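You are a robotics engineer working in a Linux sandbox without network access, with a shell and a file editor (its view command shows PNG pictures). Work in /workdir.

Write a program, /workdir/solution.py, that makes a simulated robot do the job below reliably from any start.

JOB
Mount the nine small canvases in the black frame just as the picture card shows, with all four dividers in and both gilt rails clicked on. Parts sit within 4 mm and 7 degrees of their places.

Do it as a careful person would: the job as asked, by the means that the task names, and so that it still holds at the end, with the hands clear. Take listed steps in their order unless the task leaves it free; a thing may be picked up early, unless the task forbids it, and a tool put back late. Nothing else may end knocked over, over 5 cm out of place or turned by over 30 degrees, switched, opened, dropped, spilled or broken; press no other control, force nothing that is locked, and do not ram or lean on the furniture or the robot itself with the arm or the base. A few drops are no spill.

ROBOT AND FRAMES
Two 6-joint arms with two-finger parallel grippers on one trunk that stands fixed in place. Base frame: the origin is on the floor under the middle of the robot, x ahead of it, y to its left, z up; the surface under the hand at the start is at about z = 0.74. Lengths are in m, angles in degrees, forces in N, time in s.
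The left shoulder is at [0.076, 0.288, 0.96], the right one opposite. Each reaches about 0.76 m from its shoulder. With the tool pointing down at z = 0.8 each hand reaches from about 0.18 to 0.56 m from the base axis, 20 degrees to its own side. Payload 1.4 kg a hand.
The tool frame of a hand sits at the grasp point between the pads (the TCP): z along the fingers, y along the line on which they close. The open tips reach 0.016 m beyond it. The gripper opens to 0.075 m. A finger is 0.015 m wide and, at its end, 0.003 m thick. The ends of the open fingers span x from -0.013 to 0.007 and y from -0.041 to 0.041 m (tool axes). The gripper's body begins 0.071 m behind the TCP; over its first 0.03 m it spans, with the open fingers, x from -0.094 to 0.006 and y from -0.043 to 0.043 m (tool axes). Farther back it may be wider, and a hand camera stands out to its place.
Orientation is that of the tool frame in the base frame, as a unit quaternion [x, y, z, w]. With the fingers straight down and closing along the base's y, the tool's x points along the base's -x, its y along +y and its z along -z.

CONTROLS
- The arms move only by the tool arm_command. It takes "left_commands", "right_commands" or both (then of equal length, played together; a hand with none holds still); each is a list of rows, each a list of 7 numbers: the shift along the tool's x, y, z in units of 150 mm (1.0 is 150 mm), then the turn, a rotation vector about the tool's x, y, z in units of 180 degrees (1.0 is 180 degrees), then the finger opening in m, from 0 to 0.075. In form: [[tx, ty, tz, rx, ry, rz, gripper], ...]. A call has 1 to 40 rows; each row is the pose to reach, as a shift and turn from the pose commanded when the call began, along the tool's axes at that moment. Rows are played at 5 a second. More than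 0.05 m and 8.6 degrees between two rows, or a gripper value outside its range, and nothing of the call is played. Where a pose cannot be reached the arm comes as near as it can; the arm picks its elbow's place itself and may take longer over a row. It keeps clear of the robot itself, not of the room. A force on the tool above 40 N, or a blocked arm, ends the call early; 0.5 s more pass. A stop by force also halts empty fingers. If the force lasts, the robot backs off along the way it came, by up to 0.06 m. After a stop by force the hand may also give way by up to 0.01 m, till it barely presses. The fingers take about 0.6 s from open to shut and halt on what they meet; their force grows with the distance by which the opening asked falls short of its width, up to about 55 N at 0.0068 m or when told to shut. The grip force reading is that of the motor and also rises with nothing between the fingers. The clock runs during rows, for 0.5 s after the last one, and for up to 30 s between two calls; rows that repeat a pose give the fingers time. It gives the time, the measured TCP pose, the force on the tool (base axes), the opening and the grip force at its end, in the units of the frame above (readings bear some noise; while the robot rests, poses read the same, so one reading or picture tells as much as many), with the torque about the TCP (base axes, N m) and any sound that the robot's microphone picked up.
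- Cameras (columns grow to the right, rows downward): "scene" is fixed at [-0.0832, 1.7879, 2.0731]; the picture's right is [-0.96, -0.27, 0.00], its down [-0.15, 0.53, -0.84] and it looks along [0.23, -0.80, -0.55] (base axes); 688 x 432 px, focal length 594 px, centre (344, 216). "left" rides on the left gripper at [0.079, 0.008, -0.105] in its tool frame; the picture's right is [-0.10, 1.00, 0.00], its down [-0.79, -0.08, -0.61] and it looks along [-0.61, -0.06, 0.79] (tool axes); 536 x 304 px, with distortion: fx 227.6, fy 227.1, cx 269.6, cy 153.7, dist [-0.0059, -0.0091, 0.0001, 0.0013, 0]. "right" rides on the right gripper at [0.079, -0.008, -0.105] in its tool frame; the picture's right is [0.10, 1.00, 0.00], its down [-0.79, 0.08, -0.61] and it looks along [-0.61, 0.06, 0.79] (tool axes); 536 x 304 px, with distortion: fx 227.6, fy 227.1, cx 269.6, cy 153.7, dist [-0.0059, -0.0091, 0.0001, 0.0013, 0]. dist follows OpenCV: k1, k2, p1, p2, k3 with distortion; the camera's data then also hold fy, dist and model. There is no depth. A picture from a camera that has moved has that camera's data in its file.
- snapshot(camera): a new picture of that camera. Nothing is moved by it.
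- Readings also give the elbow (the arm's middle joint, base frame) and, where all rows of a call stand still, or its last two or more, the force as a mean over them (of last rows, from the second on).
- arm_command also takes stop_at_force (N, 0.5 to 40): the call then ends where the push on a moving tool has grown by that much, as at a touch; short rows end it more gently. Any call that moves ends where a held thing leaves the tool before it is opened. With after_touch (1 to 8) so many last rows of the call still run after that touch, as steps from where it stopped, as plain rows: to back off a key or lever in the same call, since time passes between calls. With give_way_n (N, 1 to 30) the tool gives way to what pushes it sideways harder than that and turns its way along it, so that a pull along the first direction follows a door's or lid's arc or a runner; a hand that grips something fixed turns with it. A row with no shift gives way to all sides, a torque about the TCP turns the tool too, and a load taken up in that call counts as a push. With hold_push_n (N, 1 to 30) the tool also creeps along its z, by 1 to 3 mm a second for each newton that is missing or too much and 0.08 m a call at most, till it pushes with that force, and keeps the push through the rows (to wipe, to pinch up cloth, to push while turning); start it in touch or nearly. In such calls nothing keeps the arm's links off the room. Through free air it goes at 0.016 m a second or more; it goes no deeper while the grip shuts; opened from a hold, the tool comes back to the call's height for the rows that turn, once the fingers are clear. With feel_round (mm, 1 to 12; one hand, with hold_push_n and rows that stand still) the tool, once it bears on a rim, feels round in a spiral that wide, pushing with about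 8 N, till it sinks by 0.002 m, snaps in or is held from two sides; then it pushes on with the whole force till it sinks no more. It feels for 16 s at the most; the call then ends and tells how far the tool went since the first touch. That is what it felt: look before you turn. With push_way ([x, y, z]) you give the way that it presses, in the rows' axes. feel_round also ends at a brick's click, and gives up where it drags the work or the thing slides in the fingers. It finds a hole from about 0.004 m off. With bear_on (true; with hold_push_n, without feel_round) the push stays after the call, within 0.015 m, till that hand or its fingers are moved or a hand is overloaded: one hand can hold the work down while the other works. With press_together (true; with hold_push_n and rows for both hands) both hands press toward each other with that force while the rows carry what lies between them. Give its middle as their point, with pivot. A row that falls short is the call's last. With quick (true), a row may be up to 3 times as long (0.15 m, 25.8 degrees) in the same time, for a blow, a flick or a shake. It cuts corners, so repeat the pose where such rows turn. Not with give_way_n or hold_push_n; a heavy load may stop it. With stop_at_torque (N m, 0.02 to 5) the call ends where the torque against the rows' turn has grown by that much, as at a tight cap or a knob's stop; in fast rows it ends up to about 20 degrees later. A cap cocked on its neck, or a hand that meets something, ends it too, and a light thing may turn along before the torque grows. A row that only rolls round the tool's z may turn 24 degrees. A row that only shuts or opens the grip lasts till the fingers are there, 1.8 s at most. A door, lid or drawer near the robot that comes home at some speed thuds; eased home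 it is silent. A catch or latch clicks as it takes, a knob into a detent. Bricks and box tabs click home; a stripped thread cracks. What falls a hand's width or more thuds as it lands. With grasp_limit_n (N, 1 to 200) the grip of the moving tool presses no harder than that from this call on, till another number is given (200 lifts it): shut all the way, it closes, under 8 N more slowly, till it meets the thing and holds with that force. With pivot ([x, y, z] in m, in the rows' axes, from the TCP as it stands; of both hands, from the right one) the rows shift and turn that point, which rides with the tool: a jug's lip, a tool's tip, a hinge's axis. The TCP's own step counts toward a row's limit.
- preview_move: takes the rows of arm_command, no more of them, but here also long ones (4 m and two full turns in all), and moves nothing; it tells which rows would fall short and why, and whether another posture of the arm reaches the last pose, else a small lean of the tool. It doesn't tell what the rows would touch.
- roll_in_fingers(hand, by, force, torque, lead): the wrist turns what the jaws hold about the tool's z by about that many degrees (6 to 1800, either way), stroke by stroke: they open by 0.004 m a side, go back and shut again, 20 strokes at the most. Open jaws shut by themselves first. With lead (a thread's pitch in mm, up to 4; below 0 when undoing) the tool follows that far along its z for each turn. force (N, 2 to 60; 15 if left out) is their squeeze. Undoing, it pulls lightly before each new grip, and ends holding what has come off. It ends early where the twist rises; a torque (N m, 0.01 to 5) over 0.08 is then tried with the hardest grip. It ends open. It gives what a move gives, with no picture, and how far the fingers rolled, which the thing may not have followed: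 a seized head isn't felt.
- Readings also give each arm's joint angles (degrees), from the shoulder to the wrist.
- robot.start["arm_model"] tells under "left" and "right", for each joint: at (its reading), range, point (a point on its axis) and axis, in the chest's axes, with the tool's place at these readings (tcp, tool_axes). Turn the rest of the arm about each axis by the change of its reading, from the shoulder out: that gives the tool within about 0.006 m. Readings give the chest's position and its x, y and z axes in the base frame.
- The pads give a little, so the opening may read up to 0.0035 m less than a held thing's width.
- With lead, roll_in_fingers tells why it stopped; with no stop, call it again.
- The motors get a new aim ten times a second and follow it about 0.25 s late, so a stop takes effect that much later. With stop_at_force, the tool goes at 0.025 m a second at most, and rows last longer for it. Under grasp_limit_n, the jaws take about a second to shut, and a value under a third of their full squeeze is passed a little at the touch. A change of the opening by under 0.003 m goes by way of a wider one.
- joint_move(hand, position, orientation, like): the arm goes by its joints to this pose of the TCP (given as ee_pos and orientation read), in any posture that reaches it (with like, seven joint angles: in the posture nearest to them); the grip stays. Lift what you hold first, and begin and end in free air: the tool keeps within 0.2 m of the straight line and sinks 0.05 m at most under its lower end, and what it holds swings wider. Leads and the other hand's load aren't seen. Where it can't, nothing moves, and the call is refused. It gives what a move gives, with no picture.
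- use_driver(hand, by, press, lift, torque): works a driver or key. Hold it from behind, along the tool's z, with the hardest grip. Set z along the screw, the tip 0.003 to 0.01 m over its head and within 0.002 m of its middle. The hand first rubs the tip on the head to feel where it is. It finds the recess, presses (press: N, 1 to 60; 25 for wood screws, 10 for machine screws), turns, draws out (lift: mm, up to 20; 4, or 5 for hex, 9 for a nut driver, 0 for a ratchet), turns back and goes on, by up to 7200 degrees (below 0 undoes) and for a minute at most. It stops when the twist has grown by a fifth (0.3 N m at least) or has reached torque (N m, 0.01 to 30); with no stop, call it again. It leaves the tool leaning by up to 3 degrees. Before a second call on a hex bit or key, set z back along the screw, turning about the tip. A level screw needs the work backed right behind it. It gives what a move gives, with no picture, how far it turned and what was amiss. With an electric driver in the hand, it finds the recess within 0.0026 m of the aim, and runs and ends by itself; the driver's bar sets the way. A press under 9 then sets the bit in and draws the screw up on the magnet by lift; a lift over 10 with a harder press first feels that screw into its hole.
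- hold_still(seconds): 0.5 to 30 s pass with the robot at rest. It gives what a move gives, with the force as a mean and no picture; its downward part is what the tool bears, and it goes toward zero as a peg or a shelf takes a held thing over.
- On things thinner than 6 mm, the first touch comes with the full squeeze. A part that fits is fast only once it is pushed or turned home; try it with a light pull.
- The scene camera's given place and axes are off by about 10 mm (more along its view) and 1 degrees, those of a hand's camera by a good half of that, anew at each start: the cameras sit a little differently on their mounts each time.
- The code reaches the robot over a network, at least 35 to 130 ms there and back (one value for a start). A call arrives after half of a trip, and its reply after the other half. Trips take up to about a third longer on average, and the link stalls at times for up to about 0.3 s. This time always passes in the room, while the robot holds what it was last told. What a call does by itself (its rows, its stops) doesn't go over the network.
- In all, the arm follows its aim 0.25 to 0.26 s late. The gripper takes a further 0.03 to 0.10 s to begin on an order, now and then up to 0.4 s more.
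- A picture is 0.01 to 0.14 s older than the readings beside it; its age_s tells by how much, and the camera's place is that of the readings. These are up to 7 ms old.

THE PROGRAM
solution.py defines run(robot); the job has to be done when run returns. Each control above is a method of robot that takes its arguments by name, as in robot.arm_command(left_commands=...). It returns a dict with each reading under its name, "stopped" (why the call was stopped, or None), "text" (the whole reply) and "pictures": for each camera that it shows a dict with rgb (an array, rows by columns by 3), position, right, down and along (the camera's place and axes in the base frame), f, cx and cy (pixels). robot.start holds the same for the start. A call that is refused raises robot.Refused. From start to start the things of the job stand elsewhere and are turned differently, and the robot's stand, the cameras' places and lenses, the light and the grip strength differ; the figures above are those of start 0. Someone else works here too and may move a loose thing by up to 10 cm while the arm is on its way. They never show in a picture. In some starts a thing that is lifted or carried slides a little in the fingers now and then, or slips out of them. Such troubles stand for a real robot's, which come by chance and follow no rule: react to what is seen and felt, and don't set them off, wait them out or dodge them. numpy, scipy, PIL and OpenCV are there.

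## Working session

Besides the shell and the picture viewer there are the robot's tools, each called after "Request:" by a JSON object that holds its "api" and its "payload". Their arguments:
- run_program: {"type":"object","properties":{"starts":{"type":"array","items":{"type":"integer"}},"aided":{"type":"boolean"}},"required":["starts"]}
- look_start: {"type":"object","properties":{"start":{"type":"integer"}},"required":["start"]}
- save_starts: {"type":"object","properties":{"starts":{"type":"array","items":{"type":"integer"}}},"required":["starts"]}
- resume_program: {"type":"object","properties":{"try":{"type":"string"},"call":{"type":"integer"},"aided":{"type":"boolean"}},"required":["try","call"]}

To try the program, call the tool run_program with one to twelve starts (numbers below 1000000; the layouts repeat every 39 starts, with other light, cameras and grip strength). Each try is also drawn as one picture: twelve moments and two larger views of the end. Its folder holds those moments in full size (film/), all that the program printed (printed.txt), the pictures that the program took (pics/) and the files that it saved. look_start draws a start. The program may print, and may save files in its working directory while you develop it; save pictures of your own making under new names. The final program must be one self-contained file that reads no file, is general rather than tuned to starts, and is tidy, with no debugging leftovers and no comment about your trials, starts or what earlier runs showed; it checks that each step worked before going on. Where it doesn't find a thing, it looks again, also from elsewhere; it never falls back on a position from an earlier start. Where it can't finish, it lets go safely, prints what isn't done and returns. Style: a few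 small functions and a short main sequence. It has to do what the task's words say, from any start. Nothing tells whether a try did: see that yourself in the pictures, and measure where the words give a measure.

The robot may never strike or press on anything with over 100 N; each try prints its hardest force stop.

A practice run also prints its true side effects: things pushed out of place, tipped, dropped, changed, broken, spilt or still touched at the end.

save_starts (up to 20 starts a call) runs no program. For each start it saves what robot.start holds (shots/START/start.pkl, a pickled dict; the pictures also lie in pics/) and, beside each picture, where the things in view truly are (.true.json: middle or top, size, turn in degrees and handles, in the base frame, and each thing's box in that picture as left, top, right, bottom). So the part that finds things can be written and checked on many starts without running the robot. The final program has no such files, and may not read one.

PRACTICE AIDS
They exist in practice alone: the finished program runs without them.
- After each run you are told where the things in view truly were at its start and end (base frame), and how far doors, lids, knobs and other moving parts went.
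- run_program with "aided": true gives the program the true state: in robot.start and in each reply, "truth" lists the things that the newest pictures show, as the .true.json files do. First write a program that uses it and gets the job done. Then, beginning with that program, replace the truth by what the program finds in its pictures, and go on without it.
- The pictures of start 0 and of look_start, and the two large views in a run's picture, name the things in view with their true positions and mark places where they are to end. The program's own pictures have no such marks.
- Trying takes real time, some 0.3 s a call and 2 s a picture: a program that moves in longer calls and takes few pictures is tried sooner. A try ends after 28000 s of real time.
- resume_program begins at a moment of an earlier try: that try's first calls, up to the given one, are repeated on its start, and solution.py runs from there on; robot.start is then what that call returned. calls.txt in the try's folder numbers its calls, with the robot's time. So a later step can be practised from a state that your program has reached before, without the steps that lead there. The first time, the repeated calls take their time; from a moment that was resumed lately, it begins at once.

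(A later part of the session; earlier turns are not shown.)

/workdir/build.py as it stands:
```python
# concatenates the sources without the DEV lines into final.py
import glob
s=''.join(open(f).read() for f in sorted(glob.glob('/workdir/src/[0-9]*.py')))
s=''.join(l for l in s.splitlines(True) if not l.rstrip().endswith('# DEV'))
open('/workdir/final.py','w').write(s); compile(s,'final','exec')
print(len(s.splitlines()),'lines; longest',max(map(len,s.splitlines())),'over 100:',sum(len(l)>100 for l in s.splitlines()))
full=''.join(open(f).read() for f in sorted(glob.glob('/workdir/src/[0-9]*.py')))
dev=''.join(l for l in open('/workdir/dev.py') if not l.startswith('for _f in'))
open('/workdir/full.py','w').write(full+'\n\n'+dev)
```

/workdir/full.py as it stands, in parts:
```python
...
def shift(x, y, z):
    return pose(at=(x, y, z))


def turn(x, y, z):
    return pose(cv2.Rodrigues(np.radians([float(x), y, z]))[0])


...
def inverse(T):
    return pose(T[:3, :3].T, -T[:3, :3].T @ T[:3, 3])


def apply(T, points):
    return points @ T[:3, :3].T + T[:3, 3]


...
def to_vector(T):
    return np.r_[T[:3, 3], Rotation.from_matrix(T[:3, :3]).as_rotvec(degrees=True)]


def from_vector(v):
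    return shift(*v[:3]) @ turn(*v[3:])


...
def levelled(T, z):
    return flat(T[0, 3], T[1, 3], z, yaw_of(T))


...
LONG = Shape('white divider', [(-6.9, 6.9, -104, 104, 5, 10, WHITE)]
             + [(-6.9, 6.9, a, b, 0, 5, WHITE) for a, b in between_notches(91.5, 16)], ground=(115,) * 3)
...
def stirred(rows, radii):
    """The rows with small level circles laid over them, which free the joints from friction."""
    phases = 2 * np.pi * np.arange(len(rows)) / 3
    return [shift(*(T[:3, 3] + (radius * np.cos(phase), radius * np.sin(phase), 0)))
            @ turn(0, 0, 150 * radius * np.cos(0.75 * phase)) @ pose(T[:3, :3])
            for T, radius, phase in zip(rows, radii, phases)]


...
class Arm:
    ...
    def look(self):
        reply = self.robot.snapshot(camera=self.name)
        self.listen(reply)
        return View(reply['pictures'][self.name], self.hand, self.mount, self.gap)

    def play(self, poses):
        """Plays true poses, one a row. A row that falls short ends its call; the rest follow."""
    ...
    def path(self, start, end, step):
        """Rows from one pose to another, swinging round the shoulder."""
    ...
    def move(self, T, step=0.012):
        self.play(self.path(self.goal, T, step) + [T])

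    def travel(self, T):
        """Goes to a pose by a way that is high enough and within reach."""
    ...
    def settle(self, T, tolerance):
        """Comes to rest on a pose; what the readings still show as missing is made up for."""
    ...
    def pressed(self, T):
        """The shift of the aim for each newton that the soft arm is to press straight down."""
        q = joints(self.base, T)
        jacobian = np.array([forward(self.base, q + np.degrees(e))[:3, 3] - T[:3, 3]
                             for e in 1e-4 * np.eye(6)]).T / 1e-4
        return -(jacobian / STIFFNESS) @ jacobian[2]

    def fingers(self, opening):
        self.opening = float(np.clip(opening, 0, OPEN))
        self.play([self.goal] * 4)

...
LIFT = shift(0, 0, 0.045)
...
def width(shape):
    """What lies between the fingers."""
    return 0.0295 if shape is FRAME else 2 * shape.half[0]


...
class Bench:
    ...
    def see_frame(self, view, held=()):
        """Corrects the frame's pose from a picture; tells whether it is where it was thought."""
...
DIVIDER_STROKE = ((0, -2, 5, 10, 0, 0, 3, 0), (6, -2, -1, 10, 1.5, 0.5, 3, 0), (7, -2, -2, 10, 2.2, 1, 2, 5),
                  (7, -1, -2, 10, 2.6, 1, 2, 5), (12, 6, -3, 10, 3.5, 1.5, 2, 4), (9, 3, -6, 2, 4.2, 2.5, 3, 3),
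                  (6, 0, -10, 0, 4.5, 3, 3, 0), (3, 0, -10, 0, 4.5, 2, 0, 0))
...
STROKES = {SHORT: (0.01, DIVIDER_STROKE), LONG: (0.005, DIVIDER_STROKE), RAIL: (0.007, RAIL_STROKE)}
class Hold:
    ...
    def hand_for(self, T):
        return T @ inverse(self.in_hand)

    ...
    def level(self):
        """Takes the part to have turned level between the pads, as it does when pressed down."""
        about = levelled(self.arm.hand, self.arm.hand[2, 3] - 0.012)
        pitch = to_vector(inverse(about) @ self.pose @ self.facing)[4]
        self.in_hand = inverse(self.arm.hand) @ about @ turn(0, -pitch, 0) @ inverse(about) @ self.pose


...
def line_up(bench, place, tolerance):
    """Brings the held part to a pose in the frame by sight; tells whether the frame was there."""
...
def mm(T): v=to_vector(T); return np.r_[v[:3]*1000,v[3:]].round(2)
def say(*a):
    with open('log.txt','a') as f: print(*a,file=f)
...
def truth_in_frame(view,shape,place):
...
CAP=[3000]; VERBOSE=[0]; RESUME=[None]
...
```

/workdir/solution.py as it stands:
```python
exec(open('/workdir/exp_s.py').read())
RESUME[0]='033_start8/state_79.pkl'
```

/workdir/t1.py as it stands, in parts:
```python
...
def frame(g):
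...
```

```bash
cd /workdir && grep -v "  seen \|settle\|line up\|frame [01]\|held [01]" runs/034_start8/log.txt | cut -c1-190 | head -60
```

```text
CHECKPOINT 79 grey divider
126 PLAN grey divider 0.0 left side -90 lean 0 [434. 273. 751.  90.] [386. 101. 746.  94.] True 
    loose 0.93 [ 1.61 -3.42 -0.66 -0.55  0.37 -0.1 ] ends 0.83 T(3 -1 2 tilt 0/0) n 0
    dip 1.34 shown 1.00
    at 0.28 [-0.99 -0.2  -0.27 -0.36 -0.08 -0.1 ] T(3 2 2 tilt 0/0) n 1
    gap 12.5
EXP old   [ 0.4 -0.5 -0.9 -0.5  0.2] [6.6 0.1 6.7 0.3] TRUE(-1 -10 z 0..10 yaw 1) frame [ 0.5 -0.8 -0.2]
EXP two   [ 0.4 -0.5 -0.9 -0.5  0.2] [ 0.3 -2.2 13.6  0.4] TRUE(-2 -2 z 10..10 yaw 1) frame [-0.  -0.5 -0.1]
EXP flat  [ 0.4 -0.5 -0.9 -0.5  0.2] [3.3 1.2 5.8 0.5] TRUE(2 -3 z 0..10 yaw 1) frame [ 0.2 -0.9 -0.3]
EXP old   [ 0.   0.9 -0.7  0.4 -0.1] [ 1.6 -0.1  3.6 -0.1] TRUE(0 -0 z 0..0 yaw 0) frame [-4.  -1.7 -0.2]
EXP two   [ 0.   0.9 -0.7  0.4 -0.1] [1.2 0.6 3.6 0.3] TRUE(-0 -1 z 0..0 yaw 0) frame [-3.4  0.5 -0. ]
EXP flat  [ 0.   0.9 -0.7  0.4 -0.1] [2.9 1.8 5.9 1.3] TRUE(2 -2 z 0..11 yaw 1) frame [-2.6 -3.5 -1. ]
EXP old   [-0.7 -0.4  0.6 -0.4  0.1] [ 1.9 -0.5  3.7 -0. ] TRUE(0 0 z 0..1 yaw 0) frame [-2.6 -1.2  0.2]
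EXP two   [-0.7 -0.4  0.6 -0.4  0.1] [ 1.9 -0.2  3.7  0.2] TRUE(0 -1 z 0..1 yaw 0) frame [-1.1 -2.  -0.1]
EXP flat  [-0.7 -0.4  0.6 -0.4  0.1] [ 2.3 -0.3  8.9  0.5] TRUE(-1 -1 z 0..8 yaw 0) frame [-2.4 -1.2 -0.2]
EXP old   [-1.2 -0.5  0.6  0.1 -0.2] [ 2.7 -4.4 24.2  1. ] TRUE(-4 -1 z 10..25 yaw 1) frame [ 2.4  7.3 -0.9]
  TROUBLE the left arm does not reach there
  found grey divider [379.58 112.86 746.88   0.64   0.57  94.15] 0.87 askew
  found white divider [484.98 239.01 746.58   0.73  -0.22  92.21] 0.69 askew
  found grey divider [431.57 372.89 751.24  -0.05   0.02  92.3 ] 0.97 
  found white divider [432.82 326.01 751.77   0.03   0.04  92.09] 0.91 
CHECKPOINT 322 grey divider
784 PLAN grey divider 0.0 left side -90 lean 0 [380. 113. 747.  94.] [498.  94. 757.   4.] False askew
    loose 0.86 [ 3.48 -0.45 -0.16  0.29 -0.04 -1.94] ends 0.83 T(6 2 4 tilt 3/1) n 60
    gap 12.7
   set down [-0.71  1.19  2.56  0.08 -0.45 -0.15]
CHECKPOINT 341 white divider
825 PLAN white divider 7.4 left side -90 lean 0 [485. 239. 747.  92.] [296. 340. 740.   3.] False askew
    loose 0.94 [ 3.04 -0.48  0.24  0.03  0.    0.16] ends 0.07 T(2 48 5 tilt 0/1) n 65
    gap 12.7
   set down [-3.16 -2.09 -1.27  0.25  0.08  0.31]
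CHECKPOINT 354 grey divider
855 PLAN grey divider 0.0 left side -90 lean 0 [497.  95. 754.   3.] [385. 120. 745.  93.] True 
    loose 0.98 [-0.84  1.34 -0.2  -0.71  0.35  0.81] ends 0.84 T(0 5 2 tilt 0/1) n 67
    dip 1.45 shown 1.00
    at 0.63 [-1.52  0.84  1.22 -0.45 -0.85  0.47] T(-1 4 1 tilt 0/1) n 68
    gap 12.7
EXP old   [ 0.4 -0.5 -0.9 -0.5  0.2] [ 2.1  0.4 -0.7 -1.1] TRUE(0 -0 z 0..0 yaw 0) frame [-2.2  1.2  0.6]
EXP two   [ 0.4 -0.5 -0.9 -0.5  0.2] [ 0.9  0.6 -0.2 -0.6] TRUE(-0 -2 z 0..0 yaw 0) frame [-0.6 -1.   0.2]
EXP flat  [ 0.4 -0.5 -0.9 -0.5  0.2] [ 0.8  1.2 -0.4  0.2] TRUE(0 -1 z 0..0 yaw 0) frame [-1.1  0.9 -0.1]
EXP old   [ 0.   0.9 -0.7  0.4 -0.1] [ 7.   1.8  2.5 -0. ] TRUE(0 -8 z 0..10 yaw -1) frame [ 0.7 -1.2 -0.1]
EXP two   [ 0.   0.9 -0.7  0.4 -0.1] [5.1 4.6 2.6 0.3] TRUE(2 -7 z 0..10 yaw -1) frame [ 1.2 -1.2 -0.2]
EXP flat  [ 0.   0.9 -0.7  0.4 -0.1] [-0.1  2.2  2.9  1. ] TRUE(-1 -0 z 0..10 yaw -1) frame [-1.2  1.2 -0.9]
EXP old   [-0.7 -0.4  0.6 -0.4  0.1] [1.4 1.6 2.9 1.1] TRUE(-3 -1 z 0..10 yaw -3) frame [-0.5 -0.6 -0.7]
EXP two   [-0.7 -0.4  0.6 -0.4  0.1] [5.3 1.1 3.  0.8] TRUE(-3 -5 z 0..10 yaw -1) frame [-0.2 -2.3 -0.4]
EXP flat  [-0.7 -0.4  0.6 -0.4  0.1] [ 1.2 -0.7  0.4 -0.2] TRUE(-1 -1 z 0..0 yaw 0) frame [-3.8 -0.8  0.3]
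EXP old   [-1.2 -0.5  0.6  0.1 -0.2] [ 1.3 -2.2  7.4 -0.7] TRUE(0 -0 z 0..9 yaw 1) frame [-2.5 -0.1  0.8]
EXP two   [-1.2 -0.5  0.6  0.1 -0.2] [-1.6 -3.1 10.9 -0.8] TRUE(-1 1 z 0..12 yaw 1) frame [-3.4  5.2  0.5]
  TROUBLE the left arm does not reach there
  found grey divider [420.58 399.41 752.11  -0.05  -0.07  96.81] 0.91 
  found white divider [421.62 350.76 752.31   0.     0.02  96.4 ] 1.12 
   TEXT left stopped in row 7 (left hand): the held thing left the tool; the commanded pose is now the measured one
    anchor left [0. 0. 0. 0. 0. 0.]
    anchored [ 0.08 -0.1  -0.12  0.    0.    0.  ]
  found grey divider [593.29 -52.26 739.63   0.03  -0.02  51.4 ] 0.60 askew
END cpu 39 calls 656
```

```bash
cd /workdir && cat > exp_s.txt <<'E'

CAP[0]=1e9
OLD=DIVIDER_STROKE
TWO=((0, -2, 5, 10, 0, 0, 3, 0), (6, -2, -1, 10, 1.5, 0.5, 3, 0), (7, -2, -2, 10, 2.2, 1, 2, 5),
     (5, -1, -2, 10, 2.6, 1, 2, 5), (9, 4, -3, 10, 3.5, 1.5, 2, 4), (8, -3, -4, 9, 1.2, 1.5, 2, 3),
     (9, 4, -6, 8, 1.2, 2, 2, 3), (9, 1, -8, 2, 3, 2.5, 3, 2), (6, 0, -10, 0, 4.5, 3, 3, 0), (3, 0, -10, 0, 4.5, 2, 0, 0))
LOW=((0, -2, 5, 10, 0, 0, 3, 0), (6, -2, -1, 10, 1.2, 0.5, 3, 0), (7, -2, -2, 10, 1.8, 1.5, 2, 5),
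     (7, -2, -3, 10, 0.8, 2, 2, 5), (12, 5, -5, 10, 1.8, 2, 2, 4), (9, 2, -8, 2, 3.5, 2.5, 3, 3),
     (6, 0, -10, 0, 4.5, 3, 3, 0), (3, 0, -10, 0, 4.5, 2, 0, 0))
VARIANTS=dict(old=OLD,two=TWO,low=LOW); N=[3]
def trial(bench,place,keys,grip):
    hold,arm=bench.hold,bench.hold.arm; rim=STROKES[hold.shape][0]
    rows = np.concatenate([np.linspace(a[1:], b[1:], b[0] + 1)[:-1] for a, b in zip(keys, keys[1:])])
    wall = np.sign(apply(inverse(bench.frame @ place @ hold.facing), arm.base)[1])
    pivot = shift((inverse(hold.in_hand @ hold.facing))[0, 3], wall * hold.shape.half[0], 0.005 * (hold.shape is LONG))
    way = [place @ hold.facing @ shift(sweep / 1000 * np.sin(k * 0.9), wall * across / 1000, max(rim + height / 1000, 0))
           @ pivot @ turn(-wall * roll, pitch, 0) @ inverse(pivot) @ inverse(hold.facing)
           for k, (across, height, roll, pitch, _, _, sweep) in enumerate(rows)]
    if not line_up(bench, way[0], 0.0007): raise SystemExit
    F0=bench.frame
    give = arm.pressed(arm.hand)
    hands = [shift(*push * give) @ hold.hand_for(bench.frame @ T) for T, push in zip(way, rows[:, 4])]
    arm.play(stirred(hands, rows[:, 5] / 1000))
    hold.level(); view = arm.look(); bench.see_frame(view, [(hold.shape, hold.pose)])
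    miss = to_vector(inverse(bench.frame @ place @ hold.facing) @ hold.pose @ hold.facing)
    out=[mm(from_vector(miss))[[0,1,2,5]].round(1),truth_in_frame(view,hold.shape,place),'frame',mm(inverse(F0)@bench.frame)[[0,1,5]].round(1)]
    if miss[2]>0.45*rim:
        arm.goal=arm.hand; arm.trim=np.zeros(6); arm.fingers(width(hold.shape)+0.003)
        mid=hold.hand_for(bench.frame@place@shift(0,0,0.5*miss[2])); side=(bench.frame@place@hold.facing)[:3,1]
        ys=np.r_[np.linspace(miss[1],-0.006*wall,10),np.linspace(-0.006*wall,0.006*wall,14),np.linspace(0.006*wall,0,4)]
        arm.play(stirred([shift(*y*side)@mid for y in ys],[0.002]*len(ys)))
        view=arm.look(); bench.see_frame(view,[(hold.shape,hold.pose)]); out+=['RESCUE',truth_in_frame(view,hold.shape,place)]
        arm.settle(hold.hand_for(bench.frame@place),0.002); arm.fingers(0)
    beside=shift(0,0,rim)@bench.frame@shift(*(-0.5*place[:3,3]*[1,1,0]))@place
    arm.move(hold.hand_for(shift(0,0,.022)@bench.frame@place),.005); arm.settle(hold.hand_for(shift(0,0,.008)@beside),0.002)
    down=hold.hand_for(beside); arm.play(stirred(arm.path(arm.goal,shift(*2*arm.pressed(down))@down,0.002),[0.002]*20)+[shift(*arm.pressed(down))@down]*2)
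    arm.fingers(width(hold.shape)+0.012); hold.part.pose=levelled(hold.pose,beside[2,3]); hold.part.askew=False
    arm.move(LIFT@arm.goal); bench.hold=None; arm.load=np.zeros((0,3)); hold.part.just_found=True
    if not pick(bench,arm,hold.part,grip): say('EXP',*out); raise SystemExit
    arm.travel(bench.hold.hand_for(LIFT@bench.frame@place))
    return out
_pick=pick; LAST=[None]
def pick(bench,arm,part,grip): LAST[0]=grip; return _pick(bench,arm,part,grip)
def insert(bench,place):
    hold=bench.hold; hold.arm.travel(hold.hand_for(LIFT @ bench.frame @ place))
    try:
        for k in range(N[0]):
            for name,keys in VARIANTS.items():
                say('EXP',name.ljust(5),*trial(bench,place,keys,LAST[0]))
    except Trouble as t: say('EXP trouble',t)
    raise SystemExit
_r2=run
def run(robot):
    try: _r2(robot)
    except SystemExit: pass
E
python3 build.py; cp solution.py /tmp/x; cp full.py full_033.py; cat full.py exp_s.txt > solution.py; python3 -c "exec(open('solution.py').read())"
```

```text
1726 lines; longest 141 over 100: 133
```

Request:
{"api": "run_program", "payload": {"starts": [8,11,13,14,15,19,22,24], "aided": true}}

```text
start 8: the program ran to its end; ended at 446 s after 214 calls; force stops 0; side effects: none; picture: runs/035_start8/film.png
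truly, at the start (base frame, m): floater frame middle [0.392, 0.069, 0.751], turned -86.0 degrees; short divider middle [0.438, 0.366, 0.757], turned -90.0 degrees; long divider middle [0.438, 0.322, 0.757], turned -90.0 degrees; short divider middle [0.438, 0.278, 0.757], turned -90.0 degrees; long divider middle [0.438, 0.234, 0.757], turned -90.0 degrees; moon canvas middle [0.607, -0.253, 0.751], turned -135.0 degrees; cloud canvas middle [0.402, -0.229, 0.751], turned 14.0 degrees; bird canvas middle [0.371, -0.114, 0.751], turned -70.0 degrees; mountain canvas middle [0.51, -0.27, 0.751], turned -12.0 degrees; sun canvas middle [0.364, -0.312, 0.751], turned 113.0 degrees; barn canvas middle [0.271, -0.162, 0.751], turned -56.0 degrees; lake canvas middle [0.596, -0.099, 0.751], turned 161.0 degrees; tree canvas middle [0.453, -0.103, 0.751], turned -179.0 degrees; field canvas middle [0.551, -0.37, 0.751], turned -114.0 degrees; gilt rail middle [0.426, 0.434, 0.747], turned -90.0 degrees; gilt rail middle [0.434, 0.516, 0.747], turned -114.0 degrees
truly, at the end (base frame, m): floater frame middle [0.393, 0.08, 0.751], turned -87.0 degrees; short divider middle [0.437, 0.366, 0.757], turned -90.0 degrees; long divider middle [0.437, 0.322, 0.757], turned -90.0 degrees; short divider middle [0.381, 0.095, 0.756], turned -86.0 degrees; long divider middle [0.437, 0.234, 0.757], turned -90.0 degrees; moon canvas middle [0.607, -0.253, 0.751], turned -135.0 degrees; cloud canvas middle [0.402, -0.229, 0.751], turned 14.0 degrees; bird canvas middle [0.371, -0.114, 0.751], turned -70.0 degrees; mountain canvas middle [0.51, -0.27, 0.751], turned -12.0 degrees; sun canvas middle [0.364, -0.312, 0.751], turned 113.0 degrees; barn canvas middle [0.271, -0.162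, 0.751], turned -56.0 degrees; lake canvas middle [0.596, -0.099, 0.751], turned 161.0 degrees; tree canvas middle [0.453, -0.103, 0.751], turned -179.0 degrees; field canvas middle [0.551, -0.37, 0.751], turned -114.0 degrees; gilt rail middle [0.426, 0.434, 0.747], turned -90.0 degrees; gilt rail middle [0.434, 0.516, 0.747], turned -114.0 degrees

start 11: the program ran to its end; ended at 516 s after 236 calls; force stops 0; side effects: none; picture: runs/035_start11/film.png
truly, at the start (base frame, m): floater frame middle [0.438, 0.015, 0.751], turned -90.0 degrees; short divider middle [0.447, 0.309, 0.757], turned -93.0 degrees; long divider middle [0.445, 0.265, 0.757], turned -93.0 degrees; short divider middle [0.443, 0.221, 0.757], turned -93.0 degrees; long divider middle [0.441, 0.177, 0.757], turned -93.0 degrees; moon canvas middle [0.517, -0.295, 0.751], turned 144.0 degrees; cloud canvas middle [0.374, -0.306, 0.751], turned -20.0 degrees; bird canvas middle [0.261, -0.01, 0.751], turned 101.0 degrees; mountain canvas middle [0.494, -0.414, 0.751], turned 161.0 degrees; sun canvas middle [0.265, -0.295, 0.751], turned 19.0 degrees; barn canvas middle [0.399, -0.179, 0.751], turned 109.0 degrees; lake canvas middle [0.637, -0.338, 0.751], turned -133.0 degrees; tree canvas middle [0.541, -0.186, 0.751], turned 5.0 degrees; field canvas middle [0.305, -0.158, 0.751], turned -48.0 degrees; gilt rail middle [0.393, 0.378, 0.747], turned -89.0 degrees; gilt rail middle [0.523, 0.428, 0.747], turned 87.0 degrees
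truly, at the end (base frame, m): floater frame middle [0.437, 0.023, 0.751], turned -90.0 degrees; short divider middle [0.446, 0.309, 0.757], turned -93.0 degrees; long divider middle [0.444, 0.265, 0.757], turned -93.0 degrees; short divider middle [0.436, 0.039, 0.763], turned 89.0 degrees; long divider middle [0.44, 0.177, 0.757], turned -93.0 degrees; moon canvas middle [0.517, -0.295, 0.751], turned 144.0 degrees; cloud canvas middle [0.374, -0.306, 0.751], turned -20.0 degrees; bird canvas middle [0.261, -0.01, 0.751], turned 101.0 degrees; mountain canvas middle [0.494, -0.414, 0.751], turned 161.0 degrees; sun canvas middle [0.265, -0.295, 0.751], turned 19.0 degrees; barn canvas middle [0.399, -0.179, 0.751], turned 109.0 degrees; lake canvas middle [0.637, -0.338, 0.751], turned -133.0 degrees; tree canvas middle [0.541, -0.186, 0.751], turned 5.0 degrees; field canvas middle [0.305, -0.158, 0.751], turned -48.0 degrees; gilt rail middle [0.393, 0.378, 0.747], turned -89.0 degrees; gilt rail middle [0.523, 0.428, 0.747], turned 87.0 degrees

start 13: the program ran to its end; ended at 319 s after 166 calls; force stops 0; side effects: mo short1 is still touched; picture: runs/035_start13/film.png
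truly, at the start (base frame, m): floater frame middle [0.445, 0.026, 0.751], turned 91.0 degrees; short divider middle [0.438, 0.316, 0.757], turned -90.0 degrees; long divider middle [0.438, 0.272, 0.757], turned -90.0 degrees; short divider middle [0.438, 0.228, 0.757], turned -90.0 degrees; long divider middle [0.438, 0.184, 0.757], turned -90.0 degrees; moon canvas middle [0.641, -0.292, 0.751], turned -114.0 degrees; cloud canvas middle [0.606, -0.43, 0.751], turned 108.0 degrees; bird canvas middle [0.429, -0.164, 0.751], turned 109.0 degrees; mountain canvas middle [0.327, -0.347, 0.751], turned -75.0 degrees; sun canvas middle [0.303, -0.157, 0.751], turned -89.0 degrees; barn canvas middle [0.46, -0.412, 0.751], turned 103.0 degrees; lake canvas middle [0.553, -0.218, 0.751], turned -149.0 degrees; tree canvas middle [0.256, -0.262, 0.751], turned -74.0 degrees; field canvas middle [0.451, -0.313, 0.751], turned 22.0 degrees; gilt rail middle [0.597, 0.381, 0.747], turned 81.0 degrees; gilt rail middle [0.435, 0.468, 0.747], turned -111.0 degrees
truly, at the end (base frame, m): floater frame middle [0.394, 0.008, 0.751], turned 90.0 degrees; short divider middle [0.435, 0.316, 0.757], turned -90.0 degrees; long divider middle [0.435, 0.272, 0.757], turned -90.0 degrees; short divider middle [0.388, -0.007, 0.758], turned -7.0 degrees; long divider middle [0.435, 0.184, 0.757], turned -90.0 degrees; moon canvas middle [0.641, -0.292, 0.751], turned -114.0 degrees; cloud canvas middle [0.606, -0.43, 0.751], turned 108.0 degrees; bird canvas middle [0.429, -0.164, 0.751], turned 109.0 degrees; mountain canvas middle [0.327, -0.347, 0.751], turned -75.0 degrees; sun canvas middle [0.303, -0.157, 0.751], turned -89.0 degrees; barn canvas middle [0.46, -0.412,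 0.751], turned 103.0 degrees; lake canvas middle [0.553, -0.218, 0.751], turned -149.0 degrees; tree canvas middle [0.256, -0.262, 0.751], turned -74.0 degrees; field canvas middle [0.451, -0.313, 0.751], turned 22.0 degrees; gilt rail middle [0.597, 0.381, 0.747], turned 81.0 degrees; gilt rail middle [0.435, 0.468, 0.747], turned -111.0 degrees

start 14: the program ran to its end; ended at 957 s after 408 calls; force stops 0; side effects: mo short1 is still touched; picture: runs/035_start14/film.png
truly, at the start (base frame, m): floater frame middle [0.474, -0.09, 0.751], turned -88.0 degrees; short divider middle [0.533, 0.216, 0.757], turned -89.0 degrees; long divider middle [0.534, 0.172, 0.757], turned -89.0 degrees; short divider middle [0.535, 0.128, 0.757], turned -89.0 degrees; long divider middle [0.535, 0.084, 0.757], turned -89.0 degrees; moon canvas middle [0.495, -0.459, 0.751], turned -135.0 degrees; cloud canvas middle [0.409, -0.495, 0.751], turned -11.0 degrees; bird canvas middle [0.453, -0.272, 0.751], turned -1.0 degrees; mountain canvas middle [0.725, -0.402, 0.751], turned 40.0 degrees; sun canvas middle [0.699, -0.497, 0.751], turned -131.0 degrees; barn canvas middle [0.366, -0.35, 0.751], turned -51.0 degrees; lake canvas middle [0.466, -0.373, 0.751], turned 110.0 degrees; tree canvas middle [0.652, -0.297, 0.751], turned 164.0 degrees; field canvas middle [0.652, -0.054, 0.751], turned -12.0 degrees; gilt rail middle [0.564, 0.269, 0.747], turned -93.0 degrees; gilt rail middle [0.427, 0.341, 0.747], turned -100.0 degrees
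truly, at the end (base frame, m): floater frame middle [0.41, -0.076, 0.751], turned -90.0 degrees; short divider middle [0.531, 0.217, 0.757], turned -89.0 degrees; long divider middle [0.531, 0.173, 0.757], turned -89.0 degrees; short divider middle [0.405, -0.045, 0.794], turned -90.0 degrees; long divider middle [0.532, 0.085, 0.757], turned -89.0 degrees; moon canvas middle [0.495, -0.459, 0.751], turned -135.0 degrees; cloud canvas middle [0.409, -0.495, 0.751], turned -11.0 degrees; bird canvas middle [0.453, -0.272, 0.751], turned -1.0 degrees; mountain canvas middle [0.725, -0.402, 0.751], turned 40.0 degrees; sun canvas middle [0.699, -0.497, 0.751], turned -131.0 degrees; barn canvas middle [0.366, -0.35, 0.751], turned -51.0 degrees; lake canvas middle [0.466, -0.373, 0.751], turned 110.0 degrees; tree canvas middle [0.652, -0.297, 0.751], turned 164.0 degrees; field canvas middle [0.652, -0.054, 0.751], turned -12.0 degrees; gilt rail middle [0.564, 0.269, 0.747], turned -93.0 degrees; gilt rail middle [0.427, 0.341, 0.747], turned -100.0 degrees

start 15: the program ran to its end; ended at 791 s after 372 calls; force stops 0; side effects: mo short1 is still touched; picture: runs/035_start15/film.png
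truly, at the start (base frame, m): floater frame middle [0.462, -0.134, 0.751], turned -85.0 degrees; short divider middle [0.392, 0.175, 0.757], turned -88.0 degrees; long divider middle [0.394, 0.131, 0.757], turned -88.0 degrees; short divider middle [0.396, 0.087, 0.757], turned -88.0 degrees; long divider middle [0.398, 0.043, 0.757], turned -88.0 degrees; moon canvas middle [0.474, -0.462, 0.751], turned 119.0 degrees; cloud canvas middle [0.332, -0.583, 0.751], turned 78.0 degrees; bird canvas middle [0.596, -0.318, 0.751], turned 40.0 degrees; mountain canvas middle [0.709, -0.472, 0.751], turned 66.0 degrees; sun canvas middle [0.278, -0.416, 0.751], turned -56.0 degrees; barn canvas middle [0.403, -0.363, 0.751], turned -70.0 degrees; lake canvas middle [0.508, -0.566, 0.751], turned 29.0 degrees; tree canvas middle [0.27, -0.198, 0.751], turned -92.0 degrees; field canvas middle [0.485, -0.361, 0.751], turned -148.0 degrees; gilt rail middle [0.416, 0.315, 0.747], turned 83.0 degrees; gilt rail middle [0.55, 0.24, 0.747], turned 85.0 degrees
truly, at the end (base frame, m): floater frame middle [0.398, -0.143, 0.751], turned -85.0 degrees; short divider middle [0.391, 0.174, 0.757], turned -87.0 degrees; long divider middle [0.393, 0.13, 0.757], turned -87.0 degrees; short divider middle [0.393, -0.11, 0.798], turned -85.0 degrees; long divider middle [0.397, 0.042, 0.757], turned -87.0 degrees; moon canvas middle [0.474, -0.462, 0.751], turned 119.0 degrees; bird canvas middle [0.596, -0.318, 0.751], turned 40.0 degrees; mountain canvas middle [0.709, -0.472, 0.751], turned 66.0 degrees; sun canvas middle [0.278, -0.416, 0.751], turned -56.0 degrees; barn canvas middle [0.403, -0.363, 0.751], turned -70.0 degrees; lake canvas middle [0.508, -0.566, 0.751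], turned 29.0 degrees; tree canvas middle [0.322, -0.339, 0.751], turned -85.0 degrees; field canvas middle [0.485, -0.361, 0.751], turned -148.0 degrees; gilt rail middle [0.416, 0.315, 0.747], turned 83.0 degrees; gilt rail middle [0.55, 0.24, 0.747], turned 85.0 degrees; divider rest middle [0.394, 0.108, 0.746], turned -87.0 degrees

start 19: the program ran to its end; ended at 786 s after 361 calls; force stops 0; side effects: mo short1 is still touched; picture: runs/035_start19/film.png
truly, at the start (base frame, m): floater frame middle [0.457, 0.074, 0.751], turned -90.0 degrees; short divider middle [0.438, 0.366, 0.757], turned -90.0 degrees; long divider middle [0.438, 0.322, 0.757], turned -90.0 degrees; short divider middle [0.438, 0.278, 0.757], turned -90.0 degrees; long divider middle [0.438, 0.234, 0.757], turned -90.0 degrees; moon canvas middle [0.509, -0.135, 0.751], turned 162.0 degrees; cloud canvas middle [0.36, -0.374, 0.751], turned 100.0 degrees; bird canvas middle [0.29, -0.052, 0.751], turned 94.0 degrees; mountain canvas middle [0.691, -0.237, 0.751], turned -96.0 degrees; sun canvas middle [0.385, -0.126, 0.751], turned 176.0 degrees; barn canvas middle [0.48, -0.318, 0.751], turned -20.0 degrees; lake canvas middle [0.269, -0.186, 0.751], turned 0.0 degrees; tree canvas middle [0.512, -0.232, 0.751], turned -113.0 degrees; field canvas middle [0.367, -0.285, 0.751], turned -111.0 degrees; gilt rail middle [0.368, 0.424, 0.747], turned 88.0 degrees; gilt rail middle [0.388, 0.535, 0.747], turned -65.0 degrees
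truly, at the end (base frame, m): floater frame middle [0.395, 0.058, 0.751], turned -92.0 degrees; short divider middle [0.438, 0.366, 0.757], turned -90.0 degrees; long divider middle [0.438, 0.322, 0.757], turned -90.0 degrees; short divider middle [0.395, 0.089, 0.799], turned -92.0 degrees; long divider middle [0.438, 0.234, 0.757], turned -90.0 degrees; moon canvas middle [0.509, -0.135, 0.751], turned 162.0 degrees; cloud canvas middle [0.36, -0.374, 0.751], turned 100.0 degrees; bird canvas middle [0.407, -0.218, 0.751], turned 59.0 degrees; mountain canvas middle [0.691, -0.237, 0.751], turned -96.0 degrees; sun canvas middle [0.347, -0.174, 0.751], turned 176.0 degrees; barn canvas middle [0.48, -0.318, 0.751], turned -20.0 degrees; lake canvas middle [0.269, -0.186, 0.751], turned 0.0 degrees; tree canvas middle [0.512, -0.232, 0.751], turned -113.0 degrees; field canvas middle [0.367, -0.285, 0.751], turned -111.0 degrees; gilt rail middle [0.368, 0.424, 0.747], turned 88.0 degrees; gilt rail middle [0.388, 0.535, 0.747], turned -65.0 degrees

start 22: the program ran to its end; ended at 735 s after 343 calls; force stops 0; side effects: mo short0 is still touched; picture: runs/035_start22/film.png
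truly, at the start (base frame, m): floater frame middle [0.407, -0.145, 0.751], turned -91.0 degrees; short divider middle [0.435, 0.161, 0.757], turned -99.0 degrees; long divider middle [0.428, 0.118, 0.757], turned -99.0 degrees; short divider middle [0.421, 0.074, 0.757], turned -99.0 degrees; long divider middle [0.415, 0.031, 0.757], turned -99.0 degrees; moon canvas middle [0.427, -0.32, 0.751], turned 80.0 degrees; cloud canvas middle [0.423, -0.452, 0.751], turned -111.0 degrees; bird canvas middle [0.387, -0.538, 0.751], turned -125.0 degrees; mountain canvas middle [0.598, -0.466, 0.751], turned -165.0 degrees; sun canvas middle [0.234, -0.343, 0.751], turned 112.0 degrees; barn canvas middle [0.339, -0.318, 0.751], turned 65.0 degrees; lake canvas middle [0.588, -0.29, 0.751], turned 4.0 degrees; tree canvas middle [0.239, -0.555, 0.751], turned -133.0 degrees; field canvas middle [0.238, -0.109, 0.751], turned 179.0 degrees; gilt rail middle [0.344, 0.231, 0.747], turned -95.0 degrees; gilt rail middle [0.294, 0.325, 0.747], turned -102.0 degrees
truly, at the end (base frame, m): floater frame middle [0.406, -0.125, 0.751], turned -92.0 degrees; short divider middle [0.402, -0.093, 0.791], turned -92.0 degrees; long divider middle [0.428, 0.117, 0.757], turned -98.0 degrees; short divider middle [0.421, 0.074, 0.757], turned -98.0 degrees; long divider middle [0.415, 0.03, 0.757], turned -98.0 degrees; moon canvas middle [0.427, -0.32, 0.751], turned 80.0 degrees; cloud canvas middle [0.423, -0.452, 0.751], turned -111.0 degrees; bird canvas middle [0.387, -0.538, 0.751], turned -125.0 degrees; mountain canvas middle [0.598, -0.466, 0.751], turned -165.0 degrees; sun canvas middle [0.234, -0.343, 0.751], turned 112.0 degrees; barn canvas middle [0.339, -0.318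, 0.751], turned 65.0 degrees; lake canvas middle [0.588, -0.29, 0.751], turned 4.0 degrees; tree canvas middle [0.239, -0.555, 0.751], turned -133.0 degrees; field canvas middle [0.238, -0.109, 0.751], turned 179.0 degrees; divider rest middle [0.424, 0.096, 0.746], turned -98.0 degrees; rimmed roller middle [0.36, -0.71, 0.767], turned -90.0 degrees

start 24: the program ran to its end; ended at 773 s after 365 calls; force stops 0; side effects: mo short1 is still touched; picture: runs/035_start24/film.png
truly, at the start (base frame, m): floater frame middle [0.448, 0.006, 0.751], turned -80.0 degrees; short divider middle [0.477, 0.319, 0.757], turned -93.0 degrees; long divider middle [0.475, 0.275, 0.757], turned -93.0 degrees; short divider middle [0.472, 0.231, 0.757], turned -93.0 degrees; long divider middle [0.47, 0.187, 0.757], turned -93.0 degrees; moon canvas middle [0.304, -0.443, 0.751], turned 125.0 degrees; cloud canvas middle [0.429, -0.419, 0.751], turned 81.0 degrees; bird canvas middle [0.459, -0.222, 0.751], turned 37.0 degrees; mountain canvas middle [0.554, -0.432, 0.751], turned 15.0 degrees; sun canvas middle [0.374, -0.291, 0.751], turned -20.0 degrees; barn canvas middle [0.556, -0.257, 0.751], turned 170.0 degrees; lake canvas middle [0.671, -0.227, 0.751], turned 80.0 degrees; tree canvas middle [0.65, -0.334, 0.751], turned 171.0 degrees; field canvas middle [0.332, -0.197, 0.751], turned 45.0 degrees; gilt rail middle [0.483, 0.384, 0.747], turned -87.0 degrees; gilt rail middle [0.415, 0.464, 0.747], turned -114.0 degrees
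truly, at the end (base frame, m): floater frame middle [0.388, 0.007, 0.751], turned -83.0 degrees; short divider middle [0.476, 0.319, 0.757], turned -93.0 degrees; long divider middle [0.474, 0.275, 0.757], turned -93.0 degrees; short divider middle [0.38, 0.04, 0.794], turned -83.0 degrees; long divider middle [0.47, 0.187, 0.757], turned -93.0 degrees; moon canvas middle [0.304, -0.443, 0.751], turned 125.0 degrees; cloud canvas middle [0.429, -0.419, 0.751], turned 81.0 degrees; bird canvas middle [0.459, -0.222, 0.751], turned 37.0 degrees; mountain canvas middle [0.554, -0.432, 0.751], turned 15.0 degrees; sun canvas middle [0.374, -0.291, 0.751], turned -20.0 degrees; barn canvas middle [0.556, -0.257, 0.751], turned 170.0 degrees; lake canvas middle [0.671, -0.227, 0.751], turned 80.0 degrees; tree canvas middle [0.65, -0.334, 0.751], turned 171.0 degrees; field canvas middle [0.332, -0.197, 0.751], turned 45.0 degrees; gilt rail middle [0.483, 0.384, 0.747], turned -87.0 degrees; gilt rail middle [0.415, 0.464, 0.747], turned -114.0 degrees
```

```bash
cd /workdir && cp full_033.py solution.py && grep -H EXP runs/035_*/log.txt | sed 's/runs.035_//; s/.log.txt:EXP//' | cut -c1-170
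```

```text
start11 old   [ 1.   0.3 -0.5  0.2] TRUE(-0 -2 z 0..1 yaw 0) frame [-2.7 -1.1 -0.6]
start11 two   [ 1.6  2.3  6.4 -0.3] TRUE(2 -1 z 0..10 yaw -1) frame [ 0.7 -1.5 -0.1] RESCUE TRUE(1 -1 z 0..0 yaw 0)
start11 low   [ 1.4  0.1 -1.1  0.4] TRUE(0 -0 z 0..0 yaw 1) frame [-2.  -2.4 -0.6]
start11 old   [ 1.3  2.   6.5 -0.3] TRUE(2 -1 z 0..10 yaw -1) frame [ 0.2 -0.9 -0.2] RESCUE TRUE(0 -1 z 0..0 yaw 0)
start11 [0.4 2.  8.6 0.1] TRUE(2 0 z 10..10 yaw 0) frame [ 0.7 -0.6 -0.1] RESCUE TRUE(0 0 z 0..3 yaw -1)
start13 trouble the fingers missed the grey divider
start14 old   [4.7 2.1 2.2 0.1] TRUE(4 -14 z 0..11 yaw 1) frame [ 0.1 -1.1 -0.1]
start14 two   [ 5.2 -0.1  5.5 -0.2] TRUE(-0 -8 z 0..10 yaw 0) frame [-0.2 -1.7  0.1] RESCUE TRUE(-1 -8 z 0..10 yaw 0)
start14 low   [ 7.4 -0.4  4.8 -0. ] TRUE(-0 -9 z 0..11 yaw 0) frame [ 0.2 -2.1 -0.2] RESCUE TRUE(-0 -11 z 0..10 yaw 0)
start14 old   [ 7.6 -0.   4.2  0.1] TRUE(1 -9 z 0..11 yaw 0) frame [ 0.5 -2.7 -0.2]
start14 two   [ 1.2 -0.2 -0.9  0. ] TRUE(-0 -2 z 0..0 yaw 0) frame [-1.6 -1.1 -0.2]
start14 low   [ 1.2 -0.2 -0.7  0.3] TRUE(0 -1 z 0..0 yaw 1) frame [-3.2 -1.  -0.3]
start14 old   [ 1.3  1.3  6.7 -0.7] TRUE(2 -1 z 0..10 yaw -1) frame [-1.6 -1.   0.3] RESCUE TRUE(-0 -1 z 0..0 yaw 0)
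start14 two   [ 0.9 -0.2  0.5  0.1] TRUE(0 -1 z 0..2 yaw 1) frame [-1.3 -0.6 -0.4]
start14 low   [ 1.6 -0.7 -0.7  0.1] TRUE(0 -1 z 0..1 yaw 0) frame [-2.8 -0.7 -0.3]
start15 old   [ 0.9 -2.3  6.9  0.6] TRUE(-2 -0 z 0..10 yaw 1) frame [-0.9 -0.5  0. ] RESCUE TRUE(-1 -0 z 0..0 yaw 0)
start15 two   [ 1.1 -1.1  6.8  0. ] TRUE(-1 -1 z 0..10 yaw 0) frame [-1.4 -1.1  0.3] RESCUE TRUE(0 -0 z 0..0 yaw 0)
start15 low   [ 1.2 -0.2  0.8 -0.7] TRUE(-0 -1 z 0..2 yaw 0) frame [3.  0.6 0.6]
start15 old   [ 1.2 -2.3  7.3  0.4] TRUE(-2 -0 z 0..10 yaw 1) frame [-0.6 -1.4  0.1] RESCUE TRUE(0 -0 z 0..0 yaw 0)
start15 two   [ 6.6 -2.1  1.8 -0.3] TRUE(-2 -6 z 0..11 yaw 0) frame [-1.6 -1.3  0.2]
start15 low   [ 1.4 -0.1 -0.3 -0.6] TRUE(0 -1 z 0..1 yaw 0) frame [ 2.4 -0.4  0.8]
start15 old   [ 0.6 -2.2  7.   0.5] TRUE(-2 -1 z 0..10 yaw 1) frame [-1.   0.1 -0. ] RESCUE TRUE(0 -1 z 0..0 yaw 0)
start15 two   [ 0.6 -0.8  7.   0.1] TRUE(-1 -1 z 0..10 yaw 0) frame [-0.9 -0.4  0.2] RESCUE TRUE(0 0 z 0..0 yaw 0)
start15 low   [ 1.4 -0.1  0.8 -0.6] TRUE(0 -1 z 0..2 yaw 0) frame [ 1.4 -0.8  0.8]
start19 old   [ 1.   1.4  7.2 -0.4] TRUE(2 -0 z 0..10 yaw 0) frame [-1.1 -1.   0.3] RESCUE TRUE(0 -0 z 0..0 yaw 0)
start19 two   [ 1.6 -0.5  0.2  0.1] TRUE(0 -0 z 0..2 yaw 0) frame [-1.8 -0.8 -0.3]
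start19 low   [ 1.3 -0.3  0.5  0.2] TRUE(0 -0 z 0..2 yaw 0) frame [-3.3 -0.3 -0.6]
start19 old   [ 1.4  1.2  6.6 -0.5] TRUE(1 -0 z 0..10 yaw 0) frame [-0.8  0.4 -0. ] RESCUE TRUE(1 -0 z 0..0 yaw 0)
start19 two   [ 1.4 -0.6  0.2 -0.1] TRUE(0 -0 z 0..2 yaw 0) frame [-3.1 -0.6  0.1]
start19 low   [1.9 0.4 0.5 0.7] TRUE(0 -1 z 0..0 yaw 0) frame [-2.6 -1.3 -0.7]
start19 old   [ 1.3  1.3  6.6 -0.7] TRUE(1 -1 z 0..10 yaw -1) frame [-1.   0.5 -0.1] RESCUE TRUE(1 -1 z 0..0 yaw 0)
start19 two   [ 1.5 -0.2  1.3  0.2] TRUE(0 -1 z 0..3 yaw 1) frame [-1.  -0.6 -0.5]
start19 low   [ 1.8 -0.3 -0.4  0.3] TRUE(0 -1 z 0..2 yaw 0) frame [-3.3 -1.6 -0.2]
start22 old   [ 0.8 -0.2 -0.2  0.1] TRUE(0 -0 z 0..0 yaw 0) frame [-2.2 -0.6 -0.5]
start22 two   [ 1.6 -0.  -1.2  0.3] TRUE(-1 -0 z 0..0 yaw 0) frame [-1.7  0.3 -0.2]
start22 low   [ 2.2 -0.1 -2.4  0.3] TRUE(0 -1 z 0..0 yaw 0) frame [-1.8 -1.2 -0.4]
start22 old   [ 1.7  0.1 -1.1  0.2] TRUE(0 -0 z 0..0 yaw 0) frame [-1.4 -0.8 -0.2]
start22 two   [ 1.6  0.  -1.1  0.2] TRUE(0 -1 z 0..0 yaw 0) frame [-0.5 -0.6 -0.4]
start22 low   [ 2.3  0.  -1.6  0.4] TRUE(0 -1 z 0..0 yaw 1) frame [-2.4 -2.7 -0.7]
start22 old   [ 1.6  0.1 -1.4  0.4] TRUE(-1 -1 z 0..0 yaw 0) frame [-2.8 -2.  -0.5]
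start22 two   [ 1.8 -0.3 -1.3  0. ] TRUE(0 -1 z 0..0 yaw 0) frame [-1.4 -1.8 -0.2]
start22 low   [ 1.1 -0.   0.8  0.1] TRUE(0 -1 z 0..0 yaw 0) frame [-0.2 -1.  -0.4]
start24 old   [ 1.   1.2  8.2 -0.3] TRUE(1 -1 z 0..10 yaw -1) frame [-0.2  0.3 -0.1] RESCUE TRUE(0 -1 z 0..0 yaw 0)
start24 two   [ 1.8 -0.4 -1.3  0.1] TRUE(0 -1 z 0..1 yaw 0) frame [-2.7 -0.  -0.2]
start24 low   [ 1.8 -0.1 -1.5  0.3] TRUE(-1 -1 z 0..0 yaw 0) frame [-3.7 -0.8 -0.4]
start24 old   [ 1.9  1.8  6.  -0.6] TRUE(1 -1 z 0..10 yaw -1) frame [-0.3 -0.4 -0.1] RESCUE TRUE(-1 -1 z 0..0 yaw 0)
start24 two   [ 1.8  0.  -1.5  0.1] TRUE(0 -1 z 0..0 yaw 0) frame [-0.9 -0.9 -0.4]
start24 low   [ 1.8 -0.4 -1.5  0.1] TRUE(-1 -1 z 0..0 yaw 0) frame [-2.5 -1.7 -0.4]
start24 old   [ 1.9  1.9  5.9 -0.6] TRUE(2 -1 z 0..10 yaw 0) frame [-1.1 -1.1  0.2] RESCUE TRUE(1 -1 z 0..0 yaw 0)
start24 two   [ 1.9 -0.3 -1.2  0.2] TRUE(0 -2 z 0..0 yaw 0) frame [-2.9  0.7 -0. ]
start24 low   [ 1.7 -0.2 -1.2  0.2] TRUE(0 -1 z 0..0 yaw 1) frame [-2.3 -0.3 -0.8]
start8 old   [ 1.3  0.5  0.3 -1.2] TRUE(0 -0 z 0..2 yaw 1) frame [-1.3 -0.1  0.5]
start8 two   [ 1.4 -0.2 -0.1  0.6] TRUE(0 -0 z 0..2 yaw 0) frame [-1.7 -0.6 -0.4]
start8 low   [ 1.3 -0.  -0.5  0.6] TRUE(-0 -1 z 0..1 yaw 0) frame [-4.6  0.  -0.3]
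start8 old   [ 1.1  2.3  6.8 -0.6] TRUE(2 -0 z 0..10 yaw -1) frame [ 0.3 -0.3 -0. ] RESCUE TRUE(1 -0 z 0..0 yaw 0)
start8 trouble the grey divider is not in the fingers
```

```bash
cd /workdir && tail -22 runs/035_start13/log.txt | cut -c1-170; echo; tail -12 runs/035_start8/log.txt | cut -c1-170; echo; tail -9 runs/035_start11/log.txt | cut -c1-170; echo; grep -v settle runs/035_start14/log.txt | grep -B14 -m1 EXP | cut -c1-150
```

```text
      settle [ 0.1   0.44  0.28  0.07 -0.07  0.19]
      settle [ 0.8  -1.16  0.55 -0.17  0.15  0.06]
      settle [-0.93  0.86 -1.25 -0.17  0.25 -0.07]
    frame 0.62 [-0.53  0.9  -0.41  0.18  0.02 -0.2 ]
    held 0.74 [ 0.03  0.33  0.01 -0.   -0.02  0.32] T(2 -1 -1 tilt 10/11) n 63
   line up 1 [ 1.79  0.01 -0.84  0.03  0.15  0.46]
      settle [ 0.51 -0.64  1.17  0.2  -0.28 -0.09]
      settle [ 0.3  -0.02  0.77 -0.15 -0.15  0.13]
    frame 0.64 [-0.22  0.18  0.16 -0.12  0.    0.05]
    held 0.84 [ 0.02  0.18 -0.04 -0.   -0.01  0.14] T(2 -1 -1 tilt 10/11) n 64
   line up 2 [ 0.32 -0.57  0.76 -0.05  0.15  0.22]
    frame 0.68 [-0.78 -0.2  -0.84 -0.05 -0.16 -0.17]
    frame 0.66 [ 1.69  0.5   1.21  0.31 -0.18  0.15]
      settle [ 1.73 -0.43  1.94 -0.04 -0.11  0.09]
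      settle [ 0.1  -0.02 -1.03 -0.15 -0.23  0.1 ]
      settle [-1.47  0.88 -2.99  0.12  0.24 -0.04]
      settle [ 0.67 -1.16  0.62 -0.11  0.01  0.09]
    loose 0.50 [ 8.84  3.18 -0.87  0.17  0.05  2.39] ends 0.25 T(-1 -6 -3 tilt 90/0) n 67
      settle [-1.15  0.2  -1.25 -0.07  0.24 -0.05]
    at 0.26 [ 1.22 -0.14  1.5   0.07 -0.24  0.05] T(8 -3 -4 tilt 90/0) n 68
    gap 9.0
EXP trouble the fingers missed the grey divider

      settle [ 0.09  0.08 -0.02 -0.03 -0.   -0.  ]
    frame 0.83 [ 0.09 -0.06 -0.21 -0.01  0.14 -0.11]
    held 0.56 [-0.01 -0.19  0.06 -0.   -0.04 -0.12] T(-0 4 3 tilt 10/10) n 68
   line up 1 [-0.01 -0.08  0.21 -0.06  0.18 -0.01]
    frame 0.78 [-0.73 -0.66 -0.08 -0.05  0.06 -0.76]
      settle [ 0.28 -0.45  0.34 -0.04 -0.11 -0.04]
    loose 0.92 [-0.98 -0.6  -0.9  -0.34  0.57 -0.51] ends 0.85 T(5 -1 1 tilt 0/1) n 70
    dip 1.34 shown 1.00
      settle [-0.51 -0.1  -0.85  0.08  0.05 -0.06]
    at 0.33 [ 0.52  0.11  0.9  -0.65 -0.39  0.06] T(5 -1 1 tilt 0/1) n 71
    gap 12.7
EXP trouble the grey divider is not in the fingers

      settle [ 0.68 -0.4  -0.14 -0.16 -0.08  0.15]
    frame 0.90 [ 0.67 -0.56 -0.57 -0.16  0.02 -0.14]
    frame 0.88 [-0.85 -0.89  0.46 -0.11  0.12  0.  ]
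      settle [ 0.4  -0.37  0.54 -0.23  0.01  0.06]
      settle [ 0.64 -0.78  0.95 -0.06 -0.    0.05]
    loose 0.66 [-1.51 -4.38 -1.59 -0.01  0.05 -0.32] ends 0.46 T(7 0 5 tilt 90/0) n 76
    dip 0.14 shown 1.00
  WRONG KIND
EXP [0.4 2.  8.6 0.1] TRUE(2 0 z 10..10 yaw 0) frame [ 0.7 -0.6 -0.1] RESCUE TRUE(0 0 z 0..3 yaw -1)

   line up 0 [ 0.36  3.56 32.74 -0.06 -9.59  0.79]
    frame 0.57 [-0.53  0.53 -0.32  0.03 -0.31  0.03]
    held 0.71 [-0.03  0.31 -0.02  0.   -0.01  0.18] T(8 1 1 tilt 10/10) n 43
   line up 1 [-0.69  0.28  0.17 -0.22 -0.11  0.2 ]
    frame 0.56 [ 0.14 -0.02  0.34 -0.06  0.06  0.01]
    held 0.74 [-0.1  -0.11  0.08 -0.   -0.05 -0.13] T(8 2 1 tilt 10/11) n 44
   line up 2 [ 0.61  0.29 -0.14  0.    0.2   0.21]
    frame 0.57 [ 0.12 -1.12 -0.42 -0.04 -0.02 -0.12]
    loose 0.87 [-0.13  1.38 -0.92 -0.43  0.27 -0.16] ends 0.84 T(1 -10 -4 tilt 3/1) n 46
    dip 1.18 shown 1.00
    at 0.49 [ 1.06  0.29 -3.54 -0.26 -0.61 -0.1 ] T(1 -10 -1 tilt 3/1) n 47
    at 0.37 [ 0.78 -0.64  1.04 -0.37 -0.61  0.02] T(1 -10 -1 tilt 3/1) n 48
    gap 12.2
    held 0.68 [-0.62  0.34 -0.1   0.01 -0.02 -0.14] T(10 0 -2 tilt 3/0) n 49
EXP old   [4.7 2.1 2.2 0.1] TRUE(4 -14 z 0..11 yaw 1) frame [ 0.1 -1.1 -0.1]
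```

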